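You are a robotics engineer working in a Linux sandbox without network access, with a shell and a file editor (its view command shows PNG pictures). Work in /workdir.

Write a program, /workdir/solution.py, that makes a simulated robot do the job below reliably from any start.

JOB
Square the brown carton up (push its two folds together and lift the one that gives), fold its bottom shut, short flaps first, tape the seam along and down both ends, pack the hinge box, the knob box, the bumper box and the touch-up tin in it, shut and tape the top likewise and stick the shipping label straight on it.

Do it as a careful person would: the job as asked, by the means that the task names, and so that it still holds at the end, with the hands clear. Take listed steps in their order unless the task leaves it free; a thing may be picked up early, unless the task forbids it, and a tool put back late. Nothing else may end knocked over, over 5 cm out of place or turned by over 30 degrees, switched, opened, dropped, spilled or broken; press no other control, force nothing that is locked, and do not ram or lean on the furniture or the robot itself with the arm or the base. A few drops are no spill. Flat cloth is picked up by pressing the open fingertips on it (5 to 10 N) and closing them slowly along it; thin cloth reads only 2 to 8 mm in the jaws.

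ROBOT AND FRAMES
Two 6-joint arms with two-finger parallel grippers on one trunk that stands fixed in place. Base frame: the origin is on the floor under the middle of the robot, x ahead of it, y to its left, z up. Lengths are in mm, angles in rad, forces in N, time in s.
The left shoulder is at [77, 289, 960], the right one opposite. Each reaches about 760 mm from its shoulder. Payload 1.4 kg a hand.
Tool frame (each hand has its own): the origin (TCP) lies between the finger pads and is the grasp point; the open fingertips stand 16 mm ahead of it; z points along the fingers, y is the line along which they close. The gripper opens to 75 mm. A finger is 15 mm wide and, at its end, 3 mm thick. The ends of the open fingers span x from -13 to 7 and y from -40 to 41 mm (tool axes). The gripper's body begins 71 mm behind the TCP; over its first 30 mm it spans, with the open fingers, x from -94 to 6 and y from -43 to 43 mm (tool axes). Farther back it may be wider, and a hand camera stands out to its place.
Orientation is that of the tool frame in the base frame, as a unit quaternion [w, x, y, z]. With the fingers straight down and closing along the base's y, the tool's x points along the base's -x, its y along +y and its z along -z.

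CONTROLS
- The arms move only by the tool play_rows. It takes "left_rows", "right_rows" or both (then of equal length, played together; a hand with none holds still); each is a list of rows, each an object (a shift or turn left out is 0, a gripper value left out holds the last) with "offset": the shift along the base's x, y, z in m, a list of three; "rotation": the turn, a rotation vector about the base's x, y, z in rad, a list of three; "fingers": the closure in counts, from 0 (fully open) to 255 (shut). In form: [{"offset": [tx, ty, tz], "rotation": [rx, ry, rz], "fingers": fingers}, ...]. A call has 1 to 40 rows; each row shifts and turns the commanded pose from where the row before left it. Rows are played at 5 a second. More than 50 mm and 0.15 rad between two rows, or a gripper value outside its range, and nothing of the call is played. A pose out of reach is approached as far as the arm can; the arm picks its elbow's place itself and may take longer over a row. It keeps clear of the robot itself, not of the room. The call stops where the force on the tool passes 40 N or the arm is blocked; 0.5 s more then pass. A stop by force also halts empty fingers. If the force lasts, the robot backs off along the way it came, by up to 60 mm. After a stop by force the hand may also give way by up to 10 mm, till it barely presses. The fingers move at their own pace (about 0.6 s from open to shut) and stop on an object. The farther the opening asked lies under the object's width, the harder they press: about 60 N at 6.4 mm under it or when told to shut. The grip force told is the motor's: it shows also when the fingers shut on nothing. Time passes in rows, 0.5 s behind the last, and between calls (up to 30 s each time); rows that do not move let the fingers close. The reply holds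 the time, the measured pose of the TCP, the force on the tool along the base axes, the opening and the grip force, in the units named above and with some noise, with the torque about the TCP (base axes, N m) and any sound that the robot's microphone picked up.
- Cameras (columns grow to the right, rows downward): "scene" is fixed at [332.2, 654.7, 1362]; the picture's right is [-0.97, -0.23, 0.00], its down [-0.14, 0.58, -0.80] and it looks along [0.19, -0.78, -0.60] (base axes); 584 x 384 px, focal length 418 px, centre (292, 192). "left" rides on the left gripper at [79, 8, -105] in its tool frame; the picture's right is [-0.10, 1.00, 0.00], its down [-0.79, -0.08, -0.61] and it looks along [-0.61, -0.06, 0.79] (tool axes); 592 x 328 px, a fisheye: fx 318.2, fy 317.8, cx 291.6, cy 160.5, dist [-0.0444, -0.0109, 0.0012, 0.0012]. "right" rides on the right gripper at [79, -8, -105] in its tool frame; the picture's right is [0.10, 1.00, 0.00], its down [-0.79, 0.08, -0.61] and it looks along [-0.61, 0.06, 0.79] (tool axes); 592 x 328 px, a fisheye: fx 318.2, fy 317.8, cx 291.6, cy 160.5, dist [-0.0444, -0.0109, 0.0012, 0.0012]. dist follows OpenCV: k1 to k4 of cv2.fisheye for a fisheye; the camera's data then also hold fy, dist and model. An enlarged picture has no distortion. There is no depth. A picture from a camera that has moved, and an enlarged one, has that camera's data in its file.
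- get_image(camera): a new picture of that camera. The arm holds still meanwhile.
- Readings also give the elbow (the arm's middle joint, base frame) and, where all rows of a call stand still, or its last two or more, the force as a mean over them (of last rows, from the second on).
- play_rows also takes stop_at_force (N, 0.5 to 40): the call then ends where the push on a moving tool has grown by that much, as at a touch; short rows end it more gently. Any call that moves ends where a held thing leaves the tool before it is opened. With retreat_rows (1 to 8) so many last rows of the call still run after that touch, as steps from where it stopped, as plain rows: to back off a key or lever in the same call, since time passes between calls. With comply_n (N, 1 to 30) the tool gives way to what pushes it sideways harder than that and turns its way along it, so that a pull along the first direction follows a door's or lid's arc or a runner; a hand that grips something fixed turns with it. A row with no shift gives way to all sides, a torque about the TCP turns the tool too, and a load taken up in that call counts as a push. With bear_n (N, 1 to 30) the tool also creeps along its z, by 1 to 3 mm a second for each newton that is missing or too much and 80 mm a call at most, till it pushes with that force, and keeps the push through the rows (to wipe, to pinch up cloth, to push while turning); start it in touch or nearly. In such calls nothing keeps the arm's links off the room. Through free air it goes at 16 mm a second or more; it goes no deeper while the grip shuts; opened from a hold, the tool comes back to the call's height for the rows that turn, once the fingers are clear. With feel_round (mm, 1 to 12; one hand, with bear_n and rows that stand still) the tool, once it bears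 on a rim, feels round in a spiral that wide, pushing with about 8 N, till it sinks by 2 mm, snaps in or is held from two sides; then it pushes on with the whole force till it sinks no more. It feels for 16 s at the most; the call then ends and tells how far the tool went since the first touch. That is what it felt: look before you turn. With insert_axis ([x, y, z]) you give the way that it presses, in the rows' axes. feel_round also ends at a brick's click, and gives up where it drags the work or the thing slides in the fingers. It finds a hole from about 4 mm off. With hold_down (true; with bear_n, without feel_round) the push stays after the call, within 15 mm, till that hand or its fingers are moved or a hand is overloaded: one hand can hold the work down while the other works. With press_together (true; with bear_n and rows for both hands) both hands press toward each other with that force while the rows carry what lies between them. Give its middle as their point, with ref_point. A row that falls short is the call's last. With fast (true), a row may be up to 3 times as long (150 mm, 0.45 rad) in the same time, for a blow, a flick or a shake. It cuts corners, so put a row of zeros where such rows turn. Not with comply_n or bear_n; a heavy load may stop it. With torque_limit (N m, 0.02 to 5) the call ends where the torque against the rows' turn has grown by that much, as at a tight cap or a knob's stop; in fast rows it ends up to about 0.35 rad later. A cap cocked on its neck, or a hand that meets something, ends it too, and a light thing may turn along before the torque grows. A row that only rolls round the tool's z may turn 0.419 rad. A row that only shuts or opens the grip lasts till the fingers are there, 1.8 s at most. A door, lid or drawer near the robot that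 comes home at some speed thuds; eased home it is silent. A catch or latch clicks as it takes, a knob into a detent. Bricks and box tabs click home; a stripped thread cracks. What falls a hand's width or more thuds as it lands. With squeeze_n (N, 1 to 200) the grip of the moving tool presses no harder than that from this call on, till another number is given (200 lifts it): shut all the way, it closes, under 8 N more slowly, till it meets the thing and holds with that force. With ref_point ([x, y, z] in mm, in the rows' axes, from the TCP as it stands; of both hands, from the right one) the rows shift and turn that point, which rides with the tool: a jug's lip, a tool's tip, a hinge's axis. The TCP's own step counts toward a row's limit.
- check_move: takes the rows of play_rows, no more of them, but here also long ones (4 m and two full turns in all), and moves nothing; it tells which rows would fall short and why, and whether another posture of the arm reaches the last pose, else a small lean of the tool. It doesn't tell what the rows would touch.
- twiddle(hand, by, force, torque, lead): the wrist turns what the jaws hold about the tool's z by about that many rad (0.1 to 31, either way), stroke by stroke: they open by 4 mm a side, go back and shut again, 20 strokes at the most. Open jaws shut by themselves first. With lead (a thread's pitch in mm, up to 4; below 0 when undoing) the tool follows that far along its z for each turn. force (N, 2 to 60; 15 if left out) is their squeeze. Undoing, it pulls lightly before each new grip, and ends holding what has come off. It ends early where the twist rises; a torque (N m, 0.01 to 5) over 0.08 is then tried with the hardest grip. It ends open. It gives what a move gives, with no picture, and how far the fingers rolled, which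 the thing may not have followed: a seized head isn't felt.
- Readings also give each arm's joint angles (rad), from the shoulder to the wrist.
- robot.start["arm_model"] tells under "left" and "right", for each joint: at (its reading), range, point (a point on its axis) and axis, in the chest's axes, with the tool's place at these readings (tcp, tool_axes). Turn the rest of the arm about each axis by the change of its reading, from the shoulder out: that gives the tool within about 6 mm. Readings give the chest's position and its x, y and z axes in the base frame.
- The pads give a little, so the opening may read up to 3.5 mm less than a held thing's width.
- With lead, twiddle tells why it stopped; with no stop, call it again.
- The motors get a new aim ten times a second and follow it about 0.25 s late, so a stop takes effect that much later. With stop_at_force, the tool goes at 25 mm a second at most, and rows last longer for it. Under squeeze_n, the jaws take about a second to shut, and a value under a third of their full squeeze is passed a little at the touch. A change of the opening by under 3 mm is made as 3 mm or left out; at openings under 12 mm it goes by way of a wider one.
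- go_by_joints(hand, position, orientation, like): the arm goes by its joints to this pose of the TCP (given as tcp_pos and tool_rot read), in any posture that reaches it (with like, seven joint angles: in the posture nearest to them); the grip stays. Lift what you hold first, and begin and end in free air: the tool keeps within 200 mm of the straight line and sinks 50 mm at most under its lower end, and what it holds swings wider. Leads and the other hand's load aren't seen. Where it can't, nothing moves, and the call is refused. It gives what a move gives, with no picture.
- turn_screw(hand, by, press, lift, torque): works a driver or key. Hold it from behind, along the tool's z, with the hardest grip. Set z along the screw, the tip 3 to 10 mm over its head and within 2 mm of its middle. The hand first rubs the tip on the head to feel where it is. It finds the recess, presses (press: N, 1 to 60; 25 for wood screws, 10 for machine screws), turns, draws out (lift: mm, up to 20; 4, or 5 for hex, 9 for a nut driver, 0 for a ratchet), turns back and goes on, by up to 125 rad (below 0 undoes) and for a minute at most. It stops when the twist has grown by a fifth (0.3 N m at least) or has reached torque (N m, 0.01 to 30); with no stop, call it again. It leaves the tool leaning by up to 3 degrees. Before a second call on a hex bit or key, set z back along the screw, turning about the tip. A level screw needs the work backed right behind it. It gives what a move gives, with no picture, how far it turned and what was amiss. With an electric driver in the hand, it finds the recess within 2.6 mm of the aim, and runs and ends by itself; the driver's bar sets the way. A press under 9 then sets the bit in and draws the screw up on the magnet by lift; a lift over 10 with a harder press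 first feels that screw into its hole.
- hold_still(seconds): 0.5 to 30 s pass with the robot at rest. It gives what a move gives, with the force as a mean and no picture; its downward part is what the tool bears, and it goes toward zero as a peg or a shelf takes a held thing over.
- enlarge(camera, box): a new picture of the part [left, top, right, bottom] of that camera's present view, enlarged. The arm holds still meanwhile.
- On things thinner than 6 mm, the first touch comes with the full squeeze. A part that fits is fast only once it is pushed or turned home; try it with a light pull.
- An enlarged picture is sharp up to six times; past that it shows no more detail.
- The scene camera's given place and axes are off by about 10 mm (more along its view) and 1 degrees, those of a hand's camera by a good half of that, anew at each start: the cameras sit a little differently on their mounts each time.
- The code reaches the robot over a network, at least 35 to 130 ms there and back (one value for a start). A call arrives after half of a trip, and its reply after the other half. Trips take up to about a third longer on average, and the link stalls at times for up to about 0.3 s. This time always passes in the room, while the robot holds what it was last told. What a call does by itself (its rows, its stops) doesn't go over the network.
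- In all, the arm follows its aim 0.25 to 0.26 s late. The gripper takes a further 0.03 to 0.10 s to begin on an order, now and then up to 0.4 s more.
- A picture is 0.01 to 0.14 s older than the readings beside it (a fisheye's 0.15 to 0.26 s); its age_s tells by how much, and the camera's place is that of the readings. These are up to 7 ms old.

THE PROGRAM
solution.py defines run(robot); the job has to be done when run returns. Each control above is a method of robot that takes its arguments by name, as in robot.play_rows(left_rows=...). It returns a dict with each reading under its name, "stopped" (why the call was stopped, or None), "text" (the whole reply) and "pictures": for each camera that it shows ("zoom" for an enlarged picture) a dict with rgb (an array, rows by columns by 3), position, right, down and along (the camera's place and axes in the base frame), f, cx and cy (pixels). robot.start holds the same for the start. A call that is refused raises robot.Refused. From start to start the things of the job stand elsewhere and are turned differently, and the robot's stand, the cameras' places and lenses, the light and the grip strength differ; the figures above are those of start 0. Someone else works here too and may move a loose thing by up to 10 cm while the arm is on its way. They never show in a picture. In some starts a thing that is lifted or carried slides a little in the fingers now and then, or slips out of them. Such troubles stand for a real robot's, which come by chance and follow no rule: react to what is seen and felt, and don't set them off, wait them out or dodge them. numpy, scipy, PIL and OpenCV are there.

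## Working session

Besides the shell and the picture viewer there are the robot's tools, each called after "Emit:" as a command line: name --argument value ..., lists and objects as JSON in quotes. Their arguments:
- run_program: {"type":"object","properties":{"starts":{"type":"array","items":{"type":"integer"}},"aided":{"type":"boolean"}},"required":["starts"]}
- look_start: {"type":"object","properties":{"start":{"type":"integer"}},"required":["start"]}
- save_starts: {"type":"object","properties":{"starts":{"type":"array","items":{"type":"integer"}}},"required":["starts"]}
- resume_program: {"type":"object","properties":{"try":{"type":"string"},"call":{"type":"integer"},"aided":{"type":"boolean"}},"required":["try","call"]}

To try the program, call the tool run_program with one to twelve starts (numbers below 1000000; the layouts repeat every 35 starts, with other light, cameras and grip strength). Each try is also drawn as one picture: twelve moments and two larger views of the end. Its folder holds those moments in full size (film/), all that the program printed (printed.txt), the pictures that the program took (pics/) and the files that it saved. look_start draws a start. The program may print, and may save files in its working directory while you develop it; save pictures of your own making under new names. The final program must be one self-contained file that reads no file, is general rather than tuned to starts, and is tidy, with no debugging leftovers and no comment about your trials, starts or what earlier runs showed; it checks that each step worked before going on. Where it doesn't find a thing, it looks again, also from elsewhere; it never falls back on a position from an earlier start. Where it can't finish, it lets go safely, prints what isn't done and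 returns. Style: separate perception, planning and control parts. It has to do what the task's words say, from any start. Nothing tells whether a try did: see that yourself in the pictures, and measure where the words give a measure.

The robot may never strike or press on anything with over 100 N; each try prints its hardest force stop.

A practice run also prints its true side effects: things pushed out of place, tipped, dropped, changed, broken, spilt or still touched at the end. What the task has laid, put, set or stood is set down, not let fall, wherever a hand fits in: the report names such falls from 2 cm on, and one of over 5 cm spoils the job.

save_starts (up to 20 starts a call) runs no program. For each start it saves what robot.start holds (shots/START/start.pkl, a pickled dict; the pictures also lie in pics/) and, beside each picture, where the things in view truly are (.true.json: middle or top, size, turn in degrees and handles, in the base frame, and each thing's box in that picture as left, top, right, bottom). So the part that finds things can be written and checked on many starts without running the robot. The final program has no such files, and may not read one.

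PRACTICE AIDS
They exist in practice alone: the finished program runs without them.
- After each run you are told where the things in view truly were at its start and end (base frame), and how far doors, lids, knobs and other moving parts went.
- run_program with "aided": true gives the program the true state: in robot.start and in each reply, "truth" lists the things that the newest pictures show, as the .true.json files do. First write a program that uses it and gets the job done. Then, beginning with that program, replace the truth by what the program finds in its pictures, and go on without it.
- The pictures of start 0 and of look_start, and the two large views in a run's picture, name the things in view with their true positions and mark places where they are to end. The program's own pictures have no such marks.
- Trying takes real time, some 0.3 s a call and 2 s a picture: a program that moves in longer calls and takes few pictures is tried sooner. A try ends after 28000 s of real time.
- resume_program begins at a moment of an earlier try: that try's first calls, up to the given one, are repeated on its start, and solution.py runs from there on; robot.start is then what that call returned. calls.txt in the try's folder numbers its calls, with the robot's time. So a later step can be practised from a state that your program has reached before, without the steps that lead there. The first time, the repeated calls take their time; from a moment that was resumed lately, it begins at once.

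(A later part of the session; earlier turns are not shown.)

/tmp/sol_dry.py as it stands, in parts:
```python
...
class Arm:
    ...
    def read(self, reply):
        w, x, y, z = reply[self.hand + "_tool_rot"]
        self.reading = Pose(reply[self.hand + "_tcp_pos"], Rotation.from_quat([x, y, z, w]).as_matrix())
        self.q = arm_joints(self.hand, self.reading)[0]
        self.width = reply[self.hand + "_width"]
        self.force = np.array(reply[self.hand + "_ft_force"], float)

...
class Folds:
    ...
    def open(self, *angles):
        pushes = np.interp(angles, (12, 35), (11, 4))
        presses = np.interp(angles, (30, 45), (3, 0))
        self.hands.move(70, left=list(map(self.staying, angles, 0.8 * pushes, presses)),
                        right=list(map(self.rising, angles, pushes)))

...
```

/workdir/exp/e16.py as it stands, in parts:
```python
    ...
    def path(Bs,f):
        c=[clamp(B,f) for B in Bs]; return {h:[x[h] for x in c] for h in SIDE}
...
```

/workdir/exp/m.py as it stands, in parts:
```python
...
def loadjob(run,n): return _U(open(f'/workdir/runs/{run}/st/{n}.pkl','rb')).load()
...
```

```bash
cd /workdir; cat src/40_plan.py src/45_plangoods.py src/47_planplaces.py; cat exp/m.py; tail -4 /tmp/dryall.txt | cut -c1-250
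```

```text
# ----------------------------------------------------------------------------
# Planning: free ways for an arm
# ----------------------------------------------------------------------------

FIXTURES = [(Pose((650, 0, TABLE - 100)), (950, 3000, 200)), (Pose((0, 0, 775)), (240, 900, 200))]


def ease(arm, pose, other, obstacles):
    """How much room a tool pose leaves to joint limits, the other arm and obstacles: 1 is plenty, below 0 too little."""
    q, margin = arm.build.joints(pose)
    if margin < 0:
        return margin / 0.05 - 2
    spheres = arm.spheres_at(q)
    distance = cdist(spheres[:, :3], pose(arm.contact + np.outer((-0.5, 0, 0.5), arm.opening * EY))).min(1)
    far = distance > 22
    room = box_gaps(spheres[far], obstacles + FIXTURES) / np.minimum(20, distance[far] / 6)
    return min(1, margin / 0.25, arm_gap(spheres, other) / 20, body_gap(pose) / 15, room.min())


def climb(score, size, step):
    """The numbers near zero with the best score that a random search finds."""
    random = np.random.default_rng(0)
    best = np.zeros(size)
    most = score(best)
    for stride in np.geomspace(step, step / 10, 40 * size):
        if most > 0.95:
            break
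        chosen = random.random(size) < max(0.3, 2 / size)
        trial = best * random.choice((1, 1, 0.9)) + stride * random.normal(size=size) * chosen * random.random()
        value = score(trial)
        if value > most:
            best, most = trial, value
    return best, most


def eases(hands, paths, scenes):
    """The ease of every pose in the hands' paths, which run in step through scenes of obstacles."""
    values = []
    for hand, path in paths.items():
        other = hands[OTHER[hand]]
        for index, (pose, obstacles) in enumerate(zip(path, scenes)):
            partner = paths[other.hand][index] if other.hand in paths else other.aim.pose
            values.append(ease(hands[hand], pose, other.spheres_at(other.build.joints(partner)[0]), obstacles))
    return values


def tuned(hands, paths, scenes, size):
    """The paths, out of those that some numbers near zero give, that leave the arms room."""
    def score(numbers):
        values = eases(hands, paths(numbers), scenes)
        return 0.7 * min(values) + 0.3 * np.mean(values) - 0.7 * numbers @ numbers

    numbers, _ = climb(score, size, 0.4)
    log("  LEAN", np.degrees(numbers), np.array(eases(hands, paths(numbers), scenes)))
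    return paths(numbers)


def leaned(hands, paths, scenes):
    """The hands' paths, with each tool turned about its contact as little as gives the arms room."""
    def turned(numbers):
        return {hand: [Pose(pose(hands[hand].contact), turn(rotvec) @ pose.R) @ Pose(-hands[hand].contact)
                       for pose, rotvec in zip(path, np.linspace(*ends, len(path)))]
                for (hand, path), ends in zip(paths.items(), numbers.reshape(-1, 2, 3))}

    return tuned(hands, turned, scenes, 6 * len(paths))


def find_way(arm, other, obstacles, start, goal):
    """Closely spaced joint angles from start to goal that keep an arm clear of all else."""
    def room(q):
        spheres = arm.spheres_at(q)
        tool, (foot, shoulder, *_, knuckle), _ = arm_chain(arm.hand, q)
        return min(arm_gap(spheres, other), box_gaps(spheres, obstacles + FIXTURES).min(),
                   body_gap(tool) + 15, (knuckle - foot) @ unit(shoulder - foot) - 60)

    def between(a, b, step):
        return np.linspace(a, b, int(np.abs((b - a) * (1, 1, 1, 0.6, 0.5, 0.4)).max() / step) + 2)

    def free(a, b):
        return all(room(q) > min(25, *(gap + 25 * np.abs(q - end).max() for end, gap in ends))
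                   for q in random.permutation(between(a, b, 0.06)))

    random = np.random.default_rng(0)
    ends = [(q, room(q) - 4) for q in (start, goal)]
    low, high = JOINT_RANGE[:, 0] + (0.1, 0.1, 0.5, 0.1, 0.25, 0.1), JOINT_RANGE[:, 1] - (0.1, 0.1, 0.1, 0.1, 0.25, 0.1)
    for attempt in range(600):
        scatter = random.normal(size=(2, 6)) * min(0.7, attempt / 120)
        lift = vec(0, -1, -0.3, 0.5, 0, 0) * min(0.6, attempt / 15)
        stops = np.clip(np.linspace(start, goal, 9)[[1, 7]] + lift + scatter, low, high)
        legs = [start, *stops, goal] if attempt else [start, goal]
        if all(free(a, b) for a, b in zip(legs, legs[1:])):
            return np.vstack([[start]] + [between(a, b, 0.03)[1:] for a, b in zip(legs, legs[1:])])
    raise Failure(f"there is no free way for the {arm.hand} arm")


def vantage(arm, target, offset, other, obstacles):
    """A tool pose whose camera sees a target above the fingertips, from about an offset away."""
    sight = Pose(arm.build.mount.p, ry(-22))

    def pose(numbers):
        away = turn(numbers[:3]) @ offset
        return Pose(target + away, axes(-away, EY) @ turn(4 * numbers[3] * EZ)) @ sight.inverse()

    def score(numbers):
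        return ease(arm, pose(numbers), other, obstacles) - 3 * np.linalg.norm(numbers[:3]) ** 2

    return pose(climb(score, 4, 0.6)[0])


# ----------------------------------------------------------------------------
# Planning: grips and places for the goods
# ----------------------------------------------------------------------------

BITE = 16.0
FINGER_ROOM = (14, 36, 0)
SHOULDER = vec(60, -300, 0)


def reach_of(pose):
    """Distance (mm) and heading (degrees) of a place from the right shoulder."""
    x, y, _ = pose.p - SHOULDER
    return np.hypot(x, y), np.degrees(np.arctan2(y, x))


class GoodsPlanner:
    """Finds how the right hand can move one of the goods among the other things."""

    def __init__(self, job, name):
        self.job, self.arm = job, copy.copy(job.hands.right)
        self.pose, self.size = job.things[name], GOODS[name]
        self.round = self.size[0] == self.size[1]
        self.opening = min(75, self.size[1] + 20)
        self.others = job.surroundings(name)
        self.now = self.others + job.carton.panels
        self.later = self.others + Carton(job.places["pack"]).panels
        self.left = job.hands.left.spheres

    def fits(self, tool, obstacles, opening):
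        self.arm.prepare((0, 0, 40), opening)
        return all(ease(self.arm, tool.shifted(shift), self.left, obstacles) > 0.4
                   for shift in (0, 30 * EZ, -50 * tool.R[:, 2]))

    def grips(self, pose, obstacles, leans=((0, 0),)):
        """The tool's poses in the good's frame that fit at a place, for some pitches and rolls."""
        for (pitch, roll), turned in itertools.product(leans, range(0, 360, 30 if self.round else 180)):
            grip = at_tip(EZ * (self.size[2] / 2 - BITE), rz(turned) @ rx(roll) @ ry(pitch) @ DOWN)
            if self.fits(pose @ grip, obstacles, self.opening):
                yield grip, at_tip(grip((0, 0, TIP)), rz(turned) @ ry(pitch) @ DOWN)

    def gap(self, pose, boxes, spare=(0, 0, 0)):
        return box_gaps(placed(pose, box_spheres(np.add(self.size, spare))), boxes).min()

    def ready(self, pose):
        """Whether the good is out of the way there, and can be taken from straight above when it is packed."""
        return self.gap(pose, self.job.reserved) > 0 and any(self.grips(pose, self.later))

    def spots(self):
        """Free places on the table, the most out of the way first."""
        places = itertools.product(np.arange(self.job.edge + 42, 600, 16), np.arange(-620, -120, 16))
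        kept = self.job.reserved + [(pose, np.add(size, FINGER_ROOM)) for pose, size in self.others if size[0] < 100]
        for x, y in sorted(places, key=lambda place: place[1] + 0.6 * place[0]):
            middle = np.array([(x, y, self.pose.p[2], 28)])
            if box_gaps(middle, self.now + self.job.reserved)[0] > 0:
                for yaw in range(0, 360, 30):
                    spot = standing(x, y, yaw, self.pose.p[2])
                    if self.gap(spot, kept) > 4 and self.gap(spot, self.now, FINGER_ROOM) > 4:
                        yield spot

    def relocation(self):
        """A grip, the way in which it comes to hold the good, and a place where the good is ready; or None."""
        leans = sorted(itertools.product(range(-48, 49, 12), (0, -9, 9)), key=lambda lean: abs(lean[0]) + 3 * abs(lean[1]))
        grips = list(itertools.islice(self.grips(self.pose, self.now, leans), 2))
        for spot in self.spots() if grips else ():
            for grip, hold in grips:
                if self.fits(spot @ hold, self.now, self.opening) and self.ready(spot):
                    return grip, hold, spot
        return None

    def drag(self):
        """An opening, the tool's pose on the good's top and a place that is better to reach; or None."""
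        def awkwardness(pose):
            distance, heading = reach_of(pose)
            return max(distance + (0 if self.round else abs(wrap(pose.yaw - heading, 180))), 480)

        least = min(5, self.gap(self.pose, self.now) - 2)
        goals = [Pose(self.pose.p + rz(heading)[:, 0] * length, rz(twist) @ self.pose.R) for length, twist, heading
                 in itertools.product((35, 60, 90, 130), (0, -25, 25, -50, 50), range(90, 300, 15))]
        for goal in sorted(goals, key=awkwardness):
            if awkwardness(goal) > awkwardness(self.pose) - 15:
                break
            if any(self.gap(self.pose.blend(goal, share), self.now) < least for share in (1, 0.8, 0.6, 0.4, 0.2)):
                continue
            styles = ((32, 0),) if self.pose.gap(goal)[1] > 0.1 else ((32, 0), (0, 60), (0, -60))
            for (opening, roll), lean, swing in itertools.product(styles, (20, 35, 45, 53, 62, 70), (0, -25, 25)):
                R = rz(reach_of(self.pose)[1] + swing) @ ry(-lean) @ rz(roll) @ DOWN
                touch = self.pose.inverse() @ Pose(self.pose.p + EZ * self.size[2] / 2, R) @ Pose((-5, 0, -TIP))
                if all(self.fits(pose @ touch, self.now, opening) for pose in (self.pose, goal)):
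                    return opening, touch, goal
        return None


def next_move(job, names):
    """The planner of a good that is not yet ready, with its relocation or else its drag; None when all are ready."""
    planners = {name: GoodsPlanner(job, name) for name in sorted(names, key=lambda name: reach_of(job.things[name]))}
    waiting = {name: planner for name, planner in planners.items() if not planner.ready(planner.pose)}
    for method, (name, planner) in itertools.product((GoodsPlanner.relocation, GoodsPlanner.drag), waiting.items()):
        plan = method(planner)
        if plan:
            return name, method, plan
    if waiting:
        raise Failure(f"the {' and the '.join(waiting)} cannot be brought within reach")
    return None


# ----------------------------------------------------------------------------
# Planning: places for the carton and the tape gun
# ----------------------------------------------------------------------------

FORWARD_GRIP, BACKWARD_GRIP = Pose((-75, -16, -3), DOWN), Pose((-55, -16, -3), rz(180) @ DOWN)


def work_places(edge, gun, leaflet):
    """Where the carton is opened, turned, packed and taped, and the room that this takes on the table."""
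    least = np.clip(leaflet[0] - 205, 385, 412)
    x, y = max(least, edge + 100), np.clip(gun[1] - 360, -15, 55)
    near = max(least, edge + 75)
    places = {"flat": vec(x, y + 115), "turn": vec(x, y), "tape": vec(max(least + 4, edge + 58), 45),
              "pack": standing(near, min(y, np.interp(near, (412, 450), (25, 0))), 114, ON_BOTTOM)}
    reserved = [(Pose((x, y + 30, TABLE)), (296, 430, 300)), (Pose((x + 27, y, TABLE)), (125, 556, 300))]
    return places, reserved


def gun_park(job):
    """A place near the gun's own, out of the carton's way, where its handle can be gripped either way round."""
    arm, home = copy.copy(job.hands.left), job.things["tape gun"]
    arm.prepare((0, 0, 0), 65)
    others, right, spheres = job.surroundings("tape gun") + job.carton.panels, job.hands.right.spheres, gun_spheres()

    def merit(pose):
        room = min(box_gaps(placed(pose, spheres), job.reserved).min(), 25)
        return room - 0.08 * np.linalg.norm(pose.p - home.p) - 0.1 * abs(pose.yaw - home.yaw)

    poses = [standing(x, y, yaw, home.p[2]) for x in np.arange(300, 640, 20) for yaw in range(-90, 1, 10)
             for y in np.arange(job.left_edge - 50, 280, -20)]
    poses = [pose for pose in poses if pose(ROLL)[0] > job.edge + 55 and pose(ROLL)[1] < job.left_edge - 55]
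    for pose in sorted(poses, key=merit, reverse=True):
        if box_gaps(placed(pose, spheres), others).min() > 12 and all(
                ease(arm, (pose @ grip).shifted(up * EZ), right, others) > 0.5
                for grip in (BACKWARD_GRIP, FORWARD_GRIP) for up in (0, 110)):
            return pose
    raise Failure("there is no place to turn the tape gun round")


def flat_route(job):
    """Places through which the flat carton slides to where it is opened, or a part of that way."""
    start, goal = job.carton.pose, lying_carton(*job.places["flat"], -90).pose
    share = 1 / np.ceil(start.gap(goal)[1] / 0.9 + 1e-3)
    size = job.carton.hull[1] - 10
    rim = np.array([(*size * (x, 0, z) / 2, 5) for x in np.linspace(-1, 1, 13) for z in np.linspace(-1, 1, 9)
                    if max(abs(x), abs(z)) == 1])
    others, route = job.surroundings() + FIXTURES[1:], [start]
    for part in np.linspace(0, share, 5)[1:]:
        pose = start.blend(goal, part)

        def room(shift):
            return min(box_gaps(placed(pose.shifted((*shift, 0)), rim), others).min(), 12) / 12 - shift @ shift / 4000

        route.append(pose.shifted((*climb(room, 2, 60)[0] * (part < 1), 0)))
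    return [job.carton.moved(pose) for pose in route]


import glob
for f in sorted(glob.glob('/workdir/src/[0-8]*.py')): exec(open(f).read())
np.set_printoptions(linewidth=200,suppress=True,precision=2)
import json,pickle,sys
def truths(k): return {t['name']:t for f in glob.glob(f'/workdir/shots/{k}/pics/*.true.json') for t in json.load(open(f))['things']}
def flat_truth(T):
    t=T.get('brown carton inside') 
    if t: return np.r_[vec(*t['top'][:2])+45*vec(-sind(t['yaw']),cosd(t['yaw'])),t['yaw']]
    t=T['brown carton left wall']; yaw=np.degrees(np.arctan2(-t['axis'][1],-t['axis'][0]))-90
    return np.r_[vec(*t['centre'][:2])+35*vec(cosd(yaw),sind(yaw)),yaw]
def loadview(f):
    p,cam,P,R,post,hid,T=pickle.load(open(f,'rb')); p['rgb']=cv2.imdecode(p['rgb'],1); v=View(p,cam); v.pose=Pose(P,R); v.posture=post; v.hidden=cv2.imdecode(hid,0); v.T=T; v.n=int(f[-8:-4]); return v
def loadviews(run,a=0,b=9999): return [loadview(f) for f in sorted(glob.glob(f'/workdir/runs/{run}/st/v*.pkl')) if a<=int(f[-8:-4])<=b]
log=print
class _U(pickle.Unpickler):
    def persistent_load(s,i): return None
    def find_class(s,m,n): return globals()[n] if n in globals() and not m.startswith(('numpy','scipy')) else super().find_class(m,n)
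def loadjob(run,n): return _U(open(f'/workdir/runs/{run}/st/{n}.pkl','rb')).load()
def surveyed(k):
    run=f'066_start{k}'; job,T=loadjob(run,72); vs=loadviews(run,0,72)
    for v in vs:
        if v.posture is not None:
            v.width=75; v.blockers=job.hands[OTHER[v.camera]].spheres+(0,0,0,12); v.ride(job.hands[v.camera].build,6)
    return job,vs,T
KS=[4,12,14,17,22,24,26,28,29,30]
def grid(ims,cols,s=1):
    ims=[cv2.resize(i,(592,328)) if i.shape[:2]!=ims[0].shape[:2] else i for i in ims]
    while len(ims)%cols: ims.append(0*ims[0])
    g=np.vstack([np.hstack(ims[i:i+cols]) for i in range(0,len(ims),cols)]); cv2.imwrite('v/a.png',cv2.resize(g,None,fx=s,fy=s,interpolation=cv2.INTER_AREA)[...,::-1])
def gauge_of(job,k):
    f=flat_truth(truths(k)); return Pose((*job.place[:2],0),rz(job.place[2]))@Pose((*f[:2],0),rz(f[2])).inverse()
def tp(T,n,g): t=T[n]; return g@Pose(t['centre'],rz(t['yaw']))
def crops(vs,look,solids,rad=70,size=160,reach=15):
    out=[]; c=np.mean([s[0] for s in solids],0)
    for v in vs:
        px=v.project(c)[0]
        if not(0<px[0]<v.rgb.shape[1] and 0<px[1]<v.rgb.shape[0]): continue
        r=rad*v.focal[0]/np.linalg.norm(c-v.pose.p); s=size/2/r
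        M=np.array([[s,0,size/2-s*px[0]],[0,s,size/2-s*px[1]]])
        W=lambda im,f=cv2.INTER_LINEAR: cv2.warpAffine(im,M,(size,size),flags=f)
        if W(v.hidden).mean()>0.9: continue
        im=W(v.rgb).copy()
        for m,col in ((v.hidden,(90,90,90)),(v.blots(look.colours),(255,0,255))):
            cv2.drawContours(im,cv2.findContours((W(m*255)>127).astype(np.uint8),cv2.RETR_LIST,cv2.CHAIN_APPROX_NONE)[0],-1,col,1)
        uv=np.mgrid[:size,:size][::-1].reshape(2,-1).T
        inside=(ray_gaps(v.pose.p,v.rays((uv-M[:,2])/s)@v.pose.R.T,solids)<0).reshape(size,size).astype(np.uint8)
        cv2.drawContours(im,cv2.findContours(inside,cv2.RETR_LIST,cv2.CHAIN_APPROX_NONE)[0],-1,(0,255,255),1)
        ra=v.outline(look,solids,reach,4)
        if len(ra):
            for p in v.project(v.pose(ra*100))*s+M[:,2]: cv2.circle(im,tuple(map(int,p.round())),1,(255,0,0),-1)
        cv2.putText(im,str(v.n),(2,12),0,0.4,(255,255,0)); out.append(im)
    return out
class Eyes: pass
27 done 30 rows 4023 calls 441 cpu 44 7 short_fla: EASE -0.04 | 15 roll_over: HITr touch -0.68 | 22 short_fla: EASE -0.04 
28 done 30 rows 3807 calls 459 cpu 42 3 park_gun: TIGHTl -0.62 HITl tape  -17 | 5 square_up: HITl tape  -9 TIGHTr -0.19 TIGHTl -0.14 | 7 short_fla: EASE -0.06 | 15 roll_over: HITl tape  -1.31 | 22 short_fla: EASE -0.04 | 27 return_gu: TIGHTl -0.58 | 
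29 done 30 rows 4026 calls 452 cpu 49 5 square_up: HITr label -14 | 7 short_fla: EASE -0.04 | 15 roll_over: HITl tape  -4 HITr label 0.81 | 22 short_fla: EASE -0.03 
30 done 30 rows 3926 calls 428 cpu 34 7 short_fla: EASE -0.03 | 20 pack: HITr touch -9 HITr label 0.46 | 22 short_fla: EASE -0.04 | 28 stick_lab: HITr clutt 0.28 
```

```bash
cd /workdir; sed -n '/== 10 turn/,/STOP/p' runs/067_start8/log.txt | cut -c1-200; echo; sed -n '/== 10 turn/,/ERROR/p' runs/067_start12/log.txt | grep -vE "^#" | cut -c1-200
```

```text
== 10 turn_to ['tape', 25] at call 208 t451.9 cpu 40 real 716
#209 t456.3 r aim [ 288.1 -315.4 1043.1] err [-1.5 -0.1 -1.1] [0.1 0.  0.1] P [0.1 0.  0. ] w 74.8
#211 t466.3 l aim [364.4 495.6 876. ] err [-0.2  1.3  1.5] [-0.1  0.2 -0.5] P [ 0.7  0.  -1.6] w 65.0
   APP tape gun (([-1.6, -2.5,  0. ]), (-0.2)) 0.89
#214 t469.8 l aim [362.9 493.4 766. ] err [-4.4  0.1  0. ] [-0.3  0.6 -0.1] P [ 1.2 -0.1 -2.2] w 65.0
#216 t471.8 l aim [362.9 493.4 766. ] err [ 1.6 -0.4  1.3] [-0.1 -0.3 -0.2] P [ 0.6  0.3 -2.5] w 65.0
#217 t472.8 l aim [362.9 493.4 766. ] err [-3.1 -3.4 -2.6] [-0.3  0.3 -0.1] P [ 0.5  0.3 -1. ] w 65.0
#218 t473.9 l aim [362.9 493.4 766. ] err [-1.7 -2.  -1.3] [-0.   0.3  0. ] P [ 0.6  0.1 -1.9] w 65.0
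#219 t475.5 l aim [362.9 493.4 766. ] err [-0.9 -1.5 -0.3] [-0.1  0.4  0. ] P [ 0.9  0.2 -2.3] w 21.8
#220 t477.9 l aim [362.9 493.4 876. ] err [-2.7  0.4 -4. ] [-0.1  1.5 -0. ] P [ 0.7 -0.4 -0.6] w 21.8
#221 t481.7 r aim [ 452.    62.4 1007.2] err [ 0.4 -2.  -3.1] [-0.5  0.2 -0. ] P [-0.1  0.2  0.4] w 74.8
#223 t483.7 r aim [ 452.    62.4 1007.2] err [-1.2 -0.7 -3.5] [-0.4  0.4 -0.1] P [ 0.2  0.3 -0.1] w 74.8
#224 t484.7 r aim [ 452.    62.4 1007.2] err [-1.9 -1.1 -0.2] [-0.2  0.2 -0.1] P [ 0.7  1.  -0.8] w 74.8
#225 t489.1 r aim [452.   62.4 929.2] err [2.1 1.6 1.5] [ 1.  -0.2  0.1] P [ -0.3  -0.9 -13.7] w 74.8
  HOLD [47.6  0.5  1.5]
  STOP 226 stopped in row 37 (left hand): the arm was blocked; the commanded pose is now the measured one

== 10 turn_to ['tape', 25] at call 297 t592.8 cpu 46 real 941
   APP tape gun (([-5.9, -0.1,  0. ]), (0.2)) 0.91
  HOLD [45.5  0.2 -0.4]
  R [-140.1    4.5  -51.1] [-0.6  2.1  3. ] 45
  TEXT 321 heard: rip
  R [-119.8    3.5  -44.9] [5.5 1.  1.4] 62
  TEXT 322 heard: rip
  R [-115.4   -4.8  -17.8] [4.9 2.8 2. ] 54
  R [-115.6   -3.8  -11. ] [4.7 3.3 2.8] 56
  R [-115.1   -3.5  -10.2] [-1.2  2.7  2.4] 36
  R [-114.6    6.1   -6.4] [-1.1  4.4  4. ] 20
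  TEXT 326 heard: snap
  R [-113.4   57.4  -62.6] [2.1 0.5 0.4] 48
  R [-108.    60.7  -65.3] [ 1.2  0.3 -1.5] 32
  R [108.9   3.5 -34.7] [ 0.  -0.7  1.1] 26
  R [112.1   3.4 -36.7] [ 0.  -0.5  1.2] 17
  R [113.3   3.9 -13.5] [-1.4 -1.3  1. ] 6
  R [132.5  -1.   -0.2] [-1.4 -0.8 -0.2] 6
  R [86.9 15.9 13.4] [-2.8 -1.9  0.1] 10
  R [ 76.2  19.6 -29.1] [-1.5 -1.6  0.5] 8
  R [111.5   8.6 -46.6] [ 0.9 -1.1  0.8] 7
  R [113.7   7.5 -70. ] [ 0.3 -1.2  0.3] 4
  R [ 90.9   0.3 -69.7] [-0.7  1.7 -0.6] 32
  R [185.6  -1.3 -60.3] [-0.2  0.   0. ] 12
   FC [ 19.7 -65.1  -8.8] [  8.7 -65.1  -8.3  -4.8  -0.1   0.1 -19.8   0. ] [ 0.7  0.9  0.6  0.7 10.  10.   1.3 10. ] [(0.1), (0.46)]
   FC [ 15.2 -70.7 -12.7] [ 10.1 -71.4 -13.3  -0.5  -0.    0.  -27.8   0. ] [ 0.4  0.4  0.3  0.4 10.  10.   1.1 10. ] [(0.21), (0.58)]
ERROR Traceback (most recent call last):
```

```bash
cd /workdir; ls runs/067_start8 runs/067_start8/film; sed -n '/HOLD/,/heard: snap/p' runs/067_start12/log.txt | cut -c1-200; cat tile.py
```

```text
runs/067_start8:
calls.txt
film
film.png
log.txt
pics
printed.txt
solution.py
st

runs/067_start8/film:
00_0s.png
01_22s.png
02_46s.png
03_74s.png
04_99s.png
05_138s.png
06_172s.png
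07_204s.png
08_258s.png
09_351s.png
10_415s.png
11_498s.png
  HOLD [45.5  0.2 -0.4]
#315 t636.9 l aim [255.5 -26.4 886.2] err [ -2.4   5.7 -10.9] [ 1.6  1.  -0.1] P [-1.2  1.6  3.3] w 21.9
#316 t638.8 l aim [281.  -14.8 886.2] err [ 0.6  5.2 -8.1] [1.1 0.4 0.1] P [-1.4  1.7  3. ] w 21.9
  R [-140.1    4.5  -51.1] [-0.6  2.1  3. ] 45
#318 t641.3 l aim [281.  -14.8 886.2] err [ 0.4  1.5 -3.9] [0.7 0.  0.1] P [-1.   1.1  2. ] w 21.9
#319 t642.7 l aim [281.  -14.8 886.2] err [ 1.6  2.2 -3.4] [0.7 0.1 0.1] P [-0.9  1.   1.8] w 21.9
#320 t644.1 l aim [281.  -14.8 886.2] err [ 0.   1.6 -3.5] [0.7 0.1 0. ] P [-0.7  0.7  1.5] w 21.9
  TEXT 321 heard: rip
#321 t646.0 l aim [287.4 -11.9 886.2] err [13.   9.8 -1.9] [ 1.2 -1.3  1.3] P [4.5 3.2 1.4] w 21.9
#321 t646.0 r aim [452.   62.5 929.2] err [-3.2  1.4  0.1] [0.6 0.4 0.5] P [ -2.4  -1.5 -11.4] w 74.8
  R [-119.8    3.5  -44.9] [5.5 1.  1.4] 62
  TEXT 322 heard: rip
#322 t647.6 l aim [287.4 -11.9 904.2] err [20.4  4.   7.2] [-0.2 -2.8  1.7] P [3.3 4.6 2. ] w 21.9
  R [-115.4   -4.8  -17.8] [4.9 2.8 2. ] 54
#323 t649.0 l aim [287.4 -11.9 914.1] err [19.9  4.8  4.2] [ 0.1 -2.4  2. ] P [2.9 5.  2.8] w 21.9
  R [-115.6   -3.8  -11. ] [4.7 3.3 2.8] 56
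#324 t650.5 l aim [287.4 -11.9 914.1] err [20.2  5.3  4.9] [ 0.2 -2.8  1.8] P [-2.2  2.   2.4] w 21.9
#324 t650.5 r aim [452.   62.5 929.2] err [-3.7  1.3  0.2] [0.7 0.4 0.6] P [  0.8   0.2 -13.5] w 74.8
  R [-115.1   -3.5  -10.2] [-1.2  2.7  2.4] 36
#325 t652.5 l aim [305.3  -3.8 941.2] err [ -1.2   6.1 -18.4] [2.2 1.1 0.2] P [-2.9  3.5  4. ] w 21.9
  R [-114.6    6.1   -6.4] [-1.1  4.4  4. ] 20
  TEXT 326 heard: snap
#!/usr/bin/env python3
# usage: tile.py out cols scale files...
import sys,cv2,numpy as np,os
out,cols,sc=sys.argv[1],int(sys.argv[2]),float(sys.argv[3])
ims=[]
for f in sys.argv[4:]:
    im=cv2.imread(f)
    im=cv2.resize(im,None,fx=sc,fy=sc,interpolation=cv2.INTER_AREA if sc<1 else cv2.INTER_CUBIC)
    cv2.putText(im,os.path.basename(f)[:-4],(3,14),0,0.5,(0,0,255),1)
    ims.append(im)
h=max(i.shape[0] for i in ims);w=max(i.shape[1] for i in ims)
rows=(len(ims)+cols-1)//cols
M=np.zeros((rows*h,cols*w,3),np.uint8)
for k,i in enumerate(ims):
    r,c=divmod(k,cols);M[r*h:r*h+i.shape[0],c*w:c*w+i.shape[1]]=i
cv2.imwrite(out,M)
```

```bash
cd /workdir; cat > /tmp/big.py <<'E'
import sys,cv2,numpy as np
ims=[]
for r in sys.argv[1:]:
    im=cv2.imread(f'/workdir/runs/{r}/film.png'); print(im.shape)
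    ims.append(im)
E
python3 /tmp/big.py 067_start8; python3 tile.py v/a.png 2 1.2 runs/067_start8/film/11_*.png runs/067_start12/film/11_*.png runs/067_start12/film/10_*.png runs/067_start17/film/11_*.png; ls runs/067_start12/pics | wc -l; ls runs/067_start12/pics | tail -8; sed -n 224,228p runs/067_start8/calls.txt | cut -c1-300
```

```text
(1000, 1280, 3)
116
399_left.json
399_left.png
402_right.json
402_right.png
406_left.json
406_left.png
409_right.json
409_right.png
224 484.7 s play_rows
225 489.1 s play_rows
226 497.8 s play_rows
```

View /workdir/v/a.png

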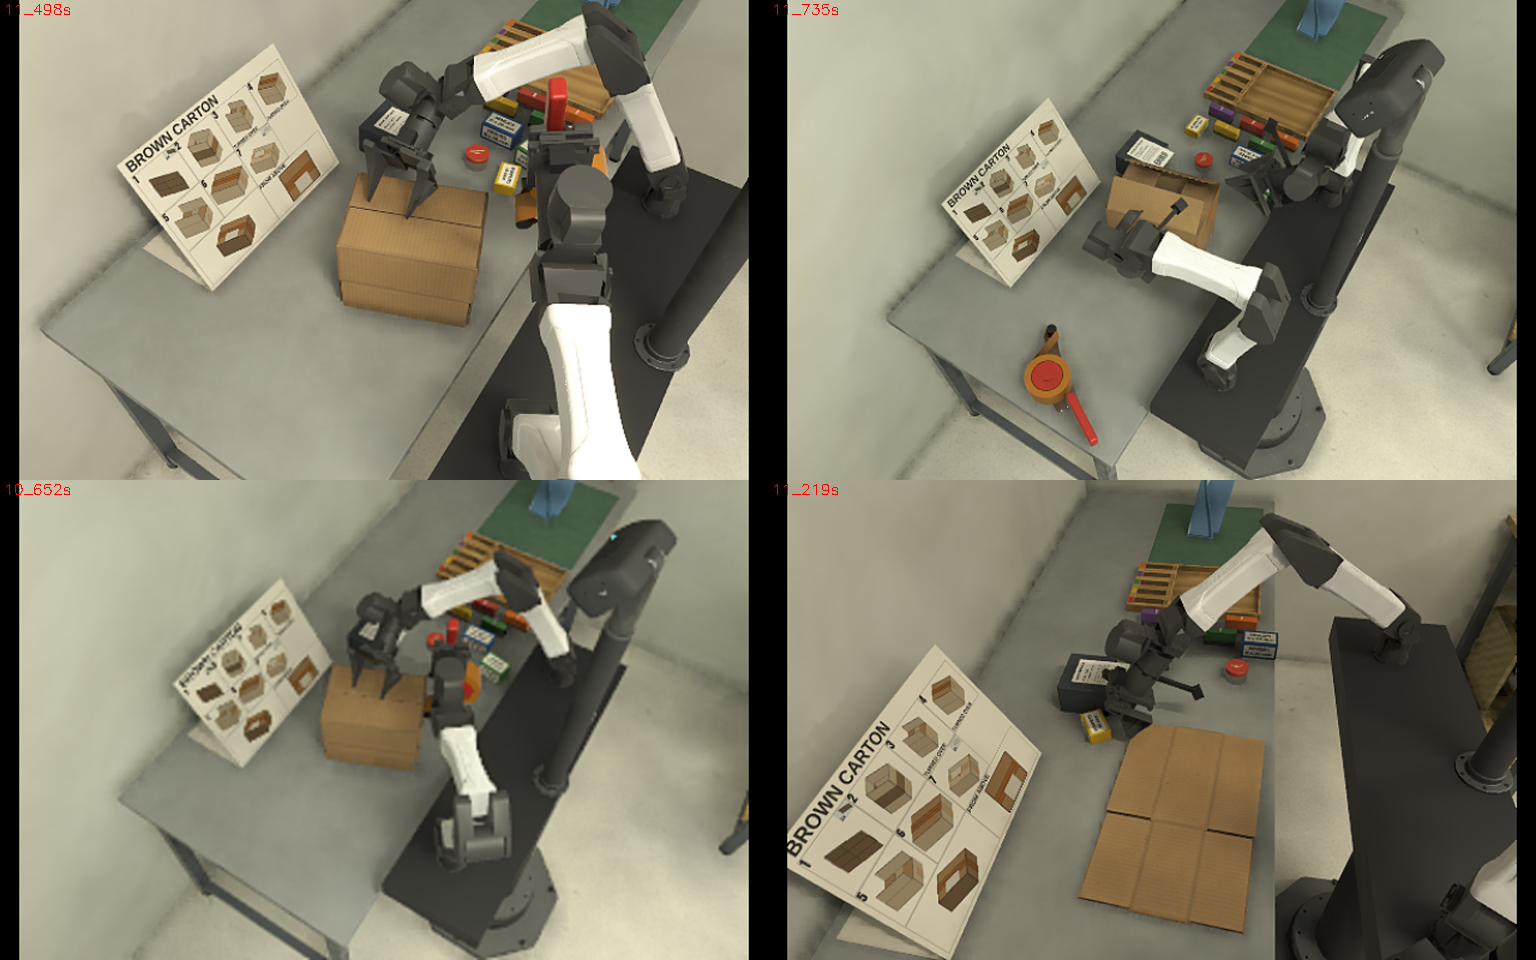

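```bash
cd /workdir; cat > exp/tr.py <<'E'
exec(open('/workdir/exp/m.py').read())
import os
run,a,b=sys.argv[1],int(sys.argv[2]),int(sys.argv[3]); names=sys.argv[4:] or ['brown carton']
for n in range(a,b+1):
    if not os.path.exists(f'/workdir/runs/{run}/st/{n}.pkl'): continue
    job,T=loadjob(run,n)
    if names==['?']: print({k:{x:y for x,y in t.items() if x not in('name','box')} for k,t in T.items()}); break
    print(n,' | '.join(f"{T[k].get('centre',T[k].get('top'))} y{T[k].get('yaw')} t{T[k].get('tilt')}" for k in names),' '.join(f"{''.join(w[0] for w in k.split())}={t['now']:.0f}" for k,t in sorted(T.items(),key=lambda x:x[0].split()[::-1]) if 'now' in t) if 'brown carton' in names else '')
E
python3 exp/tr.py 067_start12 309 327 "brown carton" "tape gun"; python3 exp/tr.py 067_start12 320 320 "?" | cut -c1-3500; grep -E "  R |HOLD" runs/065_start8/log.txt
```

```text
{'hinge box': {'centre': [335.0, -380.0, 762.0], 'size': [85.0, 52.0, 45.0], 'yaw': 1.0, 'tilt': 0, 'foot_top_z': [740.0, 785.0]}, 'inside': {'top': [394.0, 53.0, 921.0], 'size': [228.0, 158.0], 'yaw': -158.0}, 'knob box': {'centre': [246.0, -306.0, 765.0], 'size': [75.0, 52.0, 50.0], 'yaw': 170.0, 'tilt': 0, 'foot_top_z': [740.0, 790.0]}, 'bumper box': {'centre': [530.0, -424.0, 754.0], 'size': [70.0, 45.0, 28.0], 'yaw': -89.0, 'tilt': 0, 'foot_top_z': [740.0, 768.0]}, 'touch-up tin': {'centre': [439.0, -305.0, 758.0], 'size': [54.0, 54.0, 36.0], 'yaw': -91.0, 'tilt': 0, 'foot_top_z': [740.0, 776.0]}, 'shipping label': {'centre': [565.0, -210.0, 815.0], 'size': [76.0, 114.0, 0.0], 'yaw': -90.0, 'tilt': 0, 'foot_top_z': [814.0, 816.0]}, 'back bottom flap': {'centre': [413.0, 13.0, 927.0], 'handles': [[364.0, 31.0, 926.0]], 'moves': 'turns', 'axis': [-0.93, -0.37, 0.0], 'pivot': [429.0, -27.0, 927.0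], 'now': 90.6, 'shut_open': [90.0, 0.0]}, 'front bottom flap': {'centre': [377.0, 93.0, 927.0], 'handles': [[427.0, 76.0, 926.0]], 'moves': 'turns', 'axis': [0.93, 0.37, 0.0], 'pivot': [361.0, 133.0, 927.0], 'now': 90.5, 'shut_open': [90.0, 0.0]}, 'back wall': {'centre': [429.0, -27.0, 876.0], 'moves': 'turns', 'axis': [0.0, 0.0, 1.0], 'pivot': [317.0, -70.0, 876.0], 'now': 88.9, 'shut_open': [90.0, 0.0]}, 'left bottom flap': {'centre': [469.0, 82.0, 916.0], 'handles': [[448.0, 44.0, 910.0]], 'moves': 'turns', 'axis': [0.39, -0.92, 0.0], 'pivot': [508.0, 99.0, 923.0], 'now': 99.7, 'shut_open': [90.0, 0.0]}, 'left wall': {'centre': [508.0, 99.0, 876.0], 'moves': 'turns', 'axis': [0.0, 0.0, 1.0], 'pivot': [540.0, 20.0, 876.0], 'now': 91.1, 'shut_open': [90.0, 0.0]}, 'back top flap': {'centre': [429.0, -26.0, 783.0], 'handles': [[429.0, -26.0, 748.0]], 'moves': 'turns', 'axis': [0.93, 0.37, 0.0], 'pivot': [429.0, -27.0, 826.0], 'now': 0.8, 'shut_open': [90.0, 0.0]}, 'front top flap': {'centre': [361.0, 133.0, 783.0], 'handles': [[361.0, 133.0, 748.0]], 'moves': 'turns', 'axis': [-0.93, -0.37, 0.0], 'pivot': [361.0, 133.0, 826.0], 'now': 0.2, 'shut_open': [90.0, 0.0]}, 'left top flap': {'centre': [508.0, 99.0, 786.0], 'handles': [[508.0, 99.0, 752.0]], 'moves': 'turns', 'axis': [-0.39, 0.92, 0.0], 'pivot': [508.0, 99.0, 830.0], 'now': 0.0, 'shut_open': [90.0, 0.0]}, 'label feeder': {'centre': [591.0, -210.0, 777.0], 'size': [120.0, 118.0, 75.0], 'yaw': -90.0, 'tilt': 0, 'foot_top_z': [740.0, 815.0]}, 'red tape gun': {'centre': [225.0, -31.0, 1021.0], 'size': [307.0, 125.0, 58.0], 'yaw': 91.0, 'tilt': 89, 'foot_top_z': [867.0, 1176.0], 'handles': [[241.0, -26.0, 1115.0]]}, 'green profile block': {'centre': [320.0, -450.0, 761.0], 'size': [22.0, 80.0, 42.0], 'yaw': -90.0, 'tilt':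 0, 'foot_top_z': [740.0, 782.0]}, 'orange profile block': {'centre': [270.0, -508.0, 761.0], 'size': [22.0, 80.0, 42.0], 'yaw': -90.0, 'tilt': 0, 'foot_top_z': [740.0, 782.0]}, 'yellow profile block': {'centre': [440.0, -450.0, 761.0], 'size': [22.0, 80.0, 42.0], 'yaw': -90.0, 'tilt': 0, 'foot_top_z': [740.0, 782.0]}, 'red profile block': {'centre': [380.0, -508.0, 761.0], 'size': [22.0, 80.0, 42.0], 'yaw': -90.0, 'tilt': 0, 'foot_top_z': [740.0, 782.0]}, 'purple profile block': {'centre': [490.0, -508.0, 761.0], 'size': [22.0, 80.0, 42.0], 'yaw': -90.0, 'tilt': 0, 'foot_top_z': [740.0, 782.0]}, 'brown carton': {'centre': [361.0, 133.0, 876.0], 'size': [240.0, 101.0, 4.0], 'yaw': -158.0, 'tilt': 90, 'foot_top_z': [826.0, 927.0]}, 'leaflet': {'centre': [759.0, 120.0, 873.0]
  HOLD [45.9  1.3  1.9]
  R [-137.6    2.2  -50.9] [-0.5  2.5  1.8] 46
  R [-129.4    7.1  -53.9] [5.6 1.9 2.6] 69
  R [-129.6    2.9  -27.1] [5.6 2.9 2.9] 66
  R [-129.6    2.7   -5.8] [ 6.2 -0.1  0.5] 65
  R [-128.     2.5   -5.2] [ 0.2 -0.1  0.3] 42
  R [-107.6   -2.    13.5] [-1.1  4.7  1.4] 9
  R [-60.9  -0.5  13. ] [ 1.  -1.2 -8.8] 26
  R [-61.   -1.6  13.7] [  1.1  -0.6 -10.4] 43
  R [91.1 -2.2  9.3] [ 0.5 -0.7 -6.6] 4
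  R [112.7  -4.    7.9] [ 0.5 -0.4 -6.9] 18
  R [141.8  -1.6  -9.8] [-2.4 -0.8  0.4] 11
  R [140.4  -1.2 -11. ] [-2.4 -0.8  0.3] 9
  R [141.   -1.2 -11.5] [-7.6 -0.5 -0. ] 37
  R [140.5   0.1 -50.8] [-8.  -0.7  0.3] 46
  R [138.6   1.1 -55.5] [-2.3 -0.9  1.2] 10
  R [138.8   1.  -83.2] [-2.3 -0.9  1.2] 11
  R [153.6  -5.  -58.1] [-5.  -1.  -4.8] 42
  R [185.3  -4.1 -63.4] [-0.3 -0.3 -0.4] 10Traceback (most recent call last):
  File "/workdir/exp/tr.py", line 8, in <module>
    print(n,' | '.join(f"{T[k].get('centre',T[k].get('top'))} y{T[k].get('yaw')} t{T[k].get('tilt')}" for k in names),' '.join(f"{''.join(w[0] for w in k.split())}={t['now']:.0f}" for k,t in sorted(T.items(),key=lambda x:x[0].split()[::-1]) if 'now' in t) if 'brown carton' in names else '')
            ~~~~~~~~~~^^^^^^^^^^^^^^^^^^^^^^^^^^^^^^^^^^^^^^^^^^^^^^^^^^^^^^^^^^^^^^^^^^^^^^^^^^^^^^^^^^^^^^^^^^^^^^^
  File "/workdir/exp/tr.py", line 8, in <genexpr>
    print(n,' | '.join(f"{T[k].get('centre',T[k].get('top'))} y{T[k].get('yaw')} t{T[k].get('tilt')}" for k in names),' '.join(f"{''.join(w[0] for w in k.split())}={t['now']:.0f}" for k,t in sorted(T.items(),key=lambda x:x[0].split()[::-1]) if 'now' in t) if 'brown carton' in names else '')
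                          ~^^^
KeyError: 'tape gun'
```

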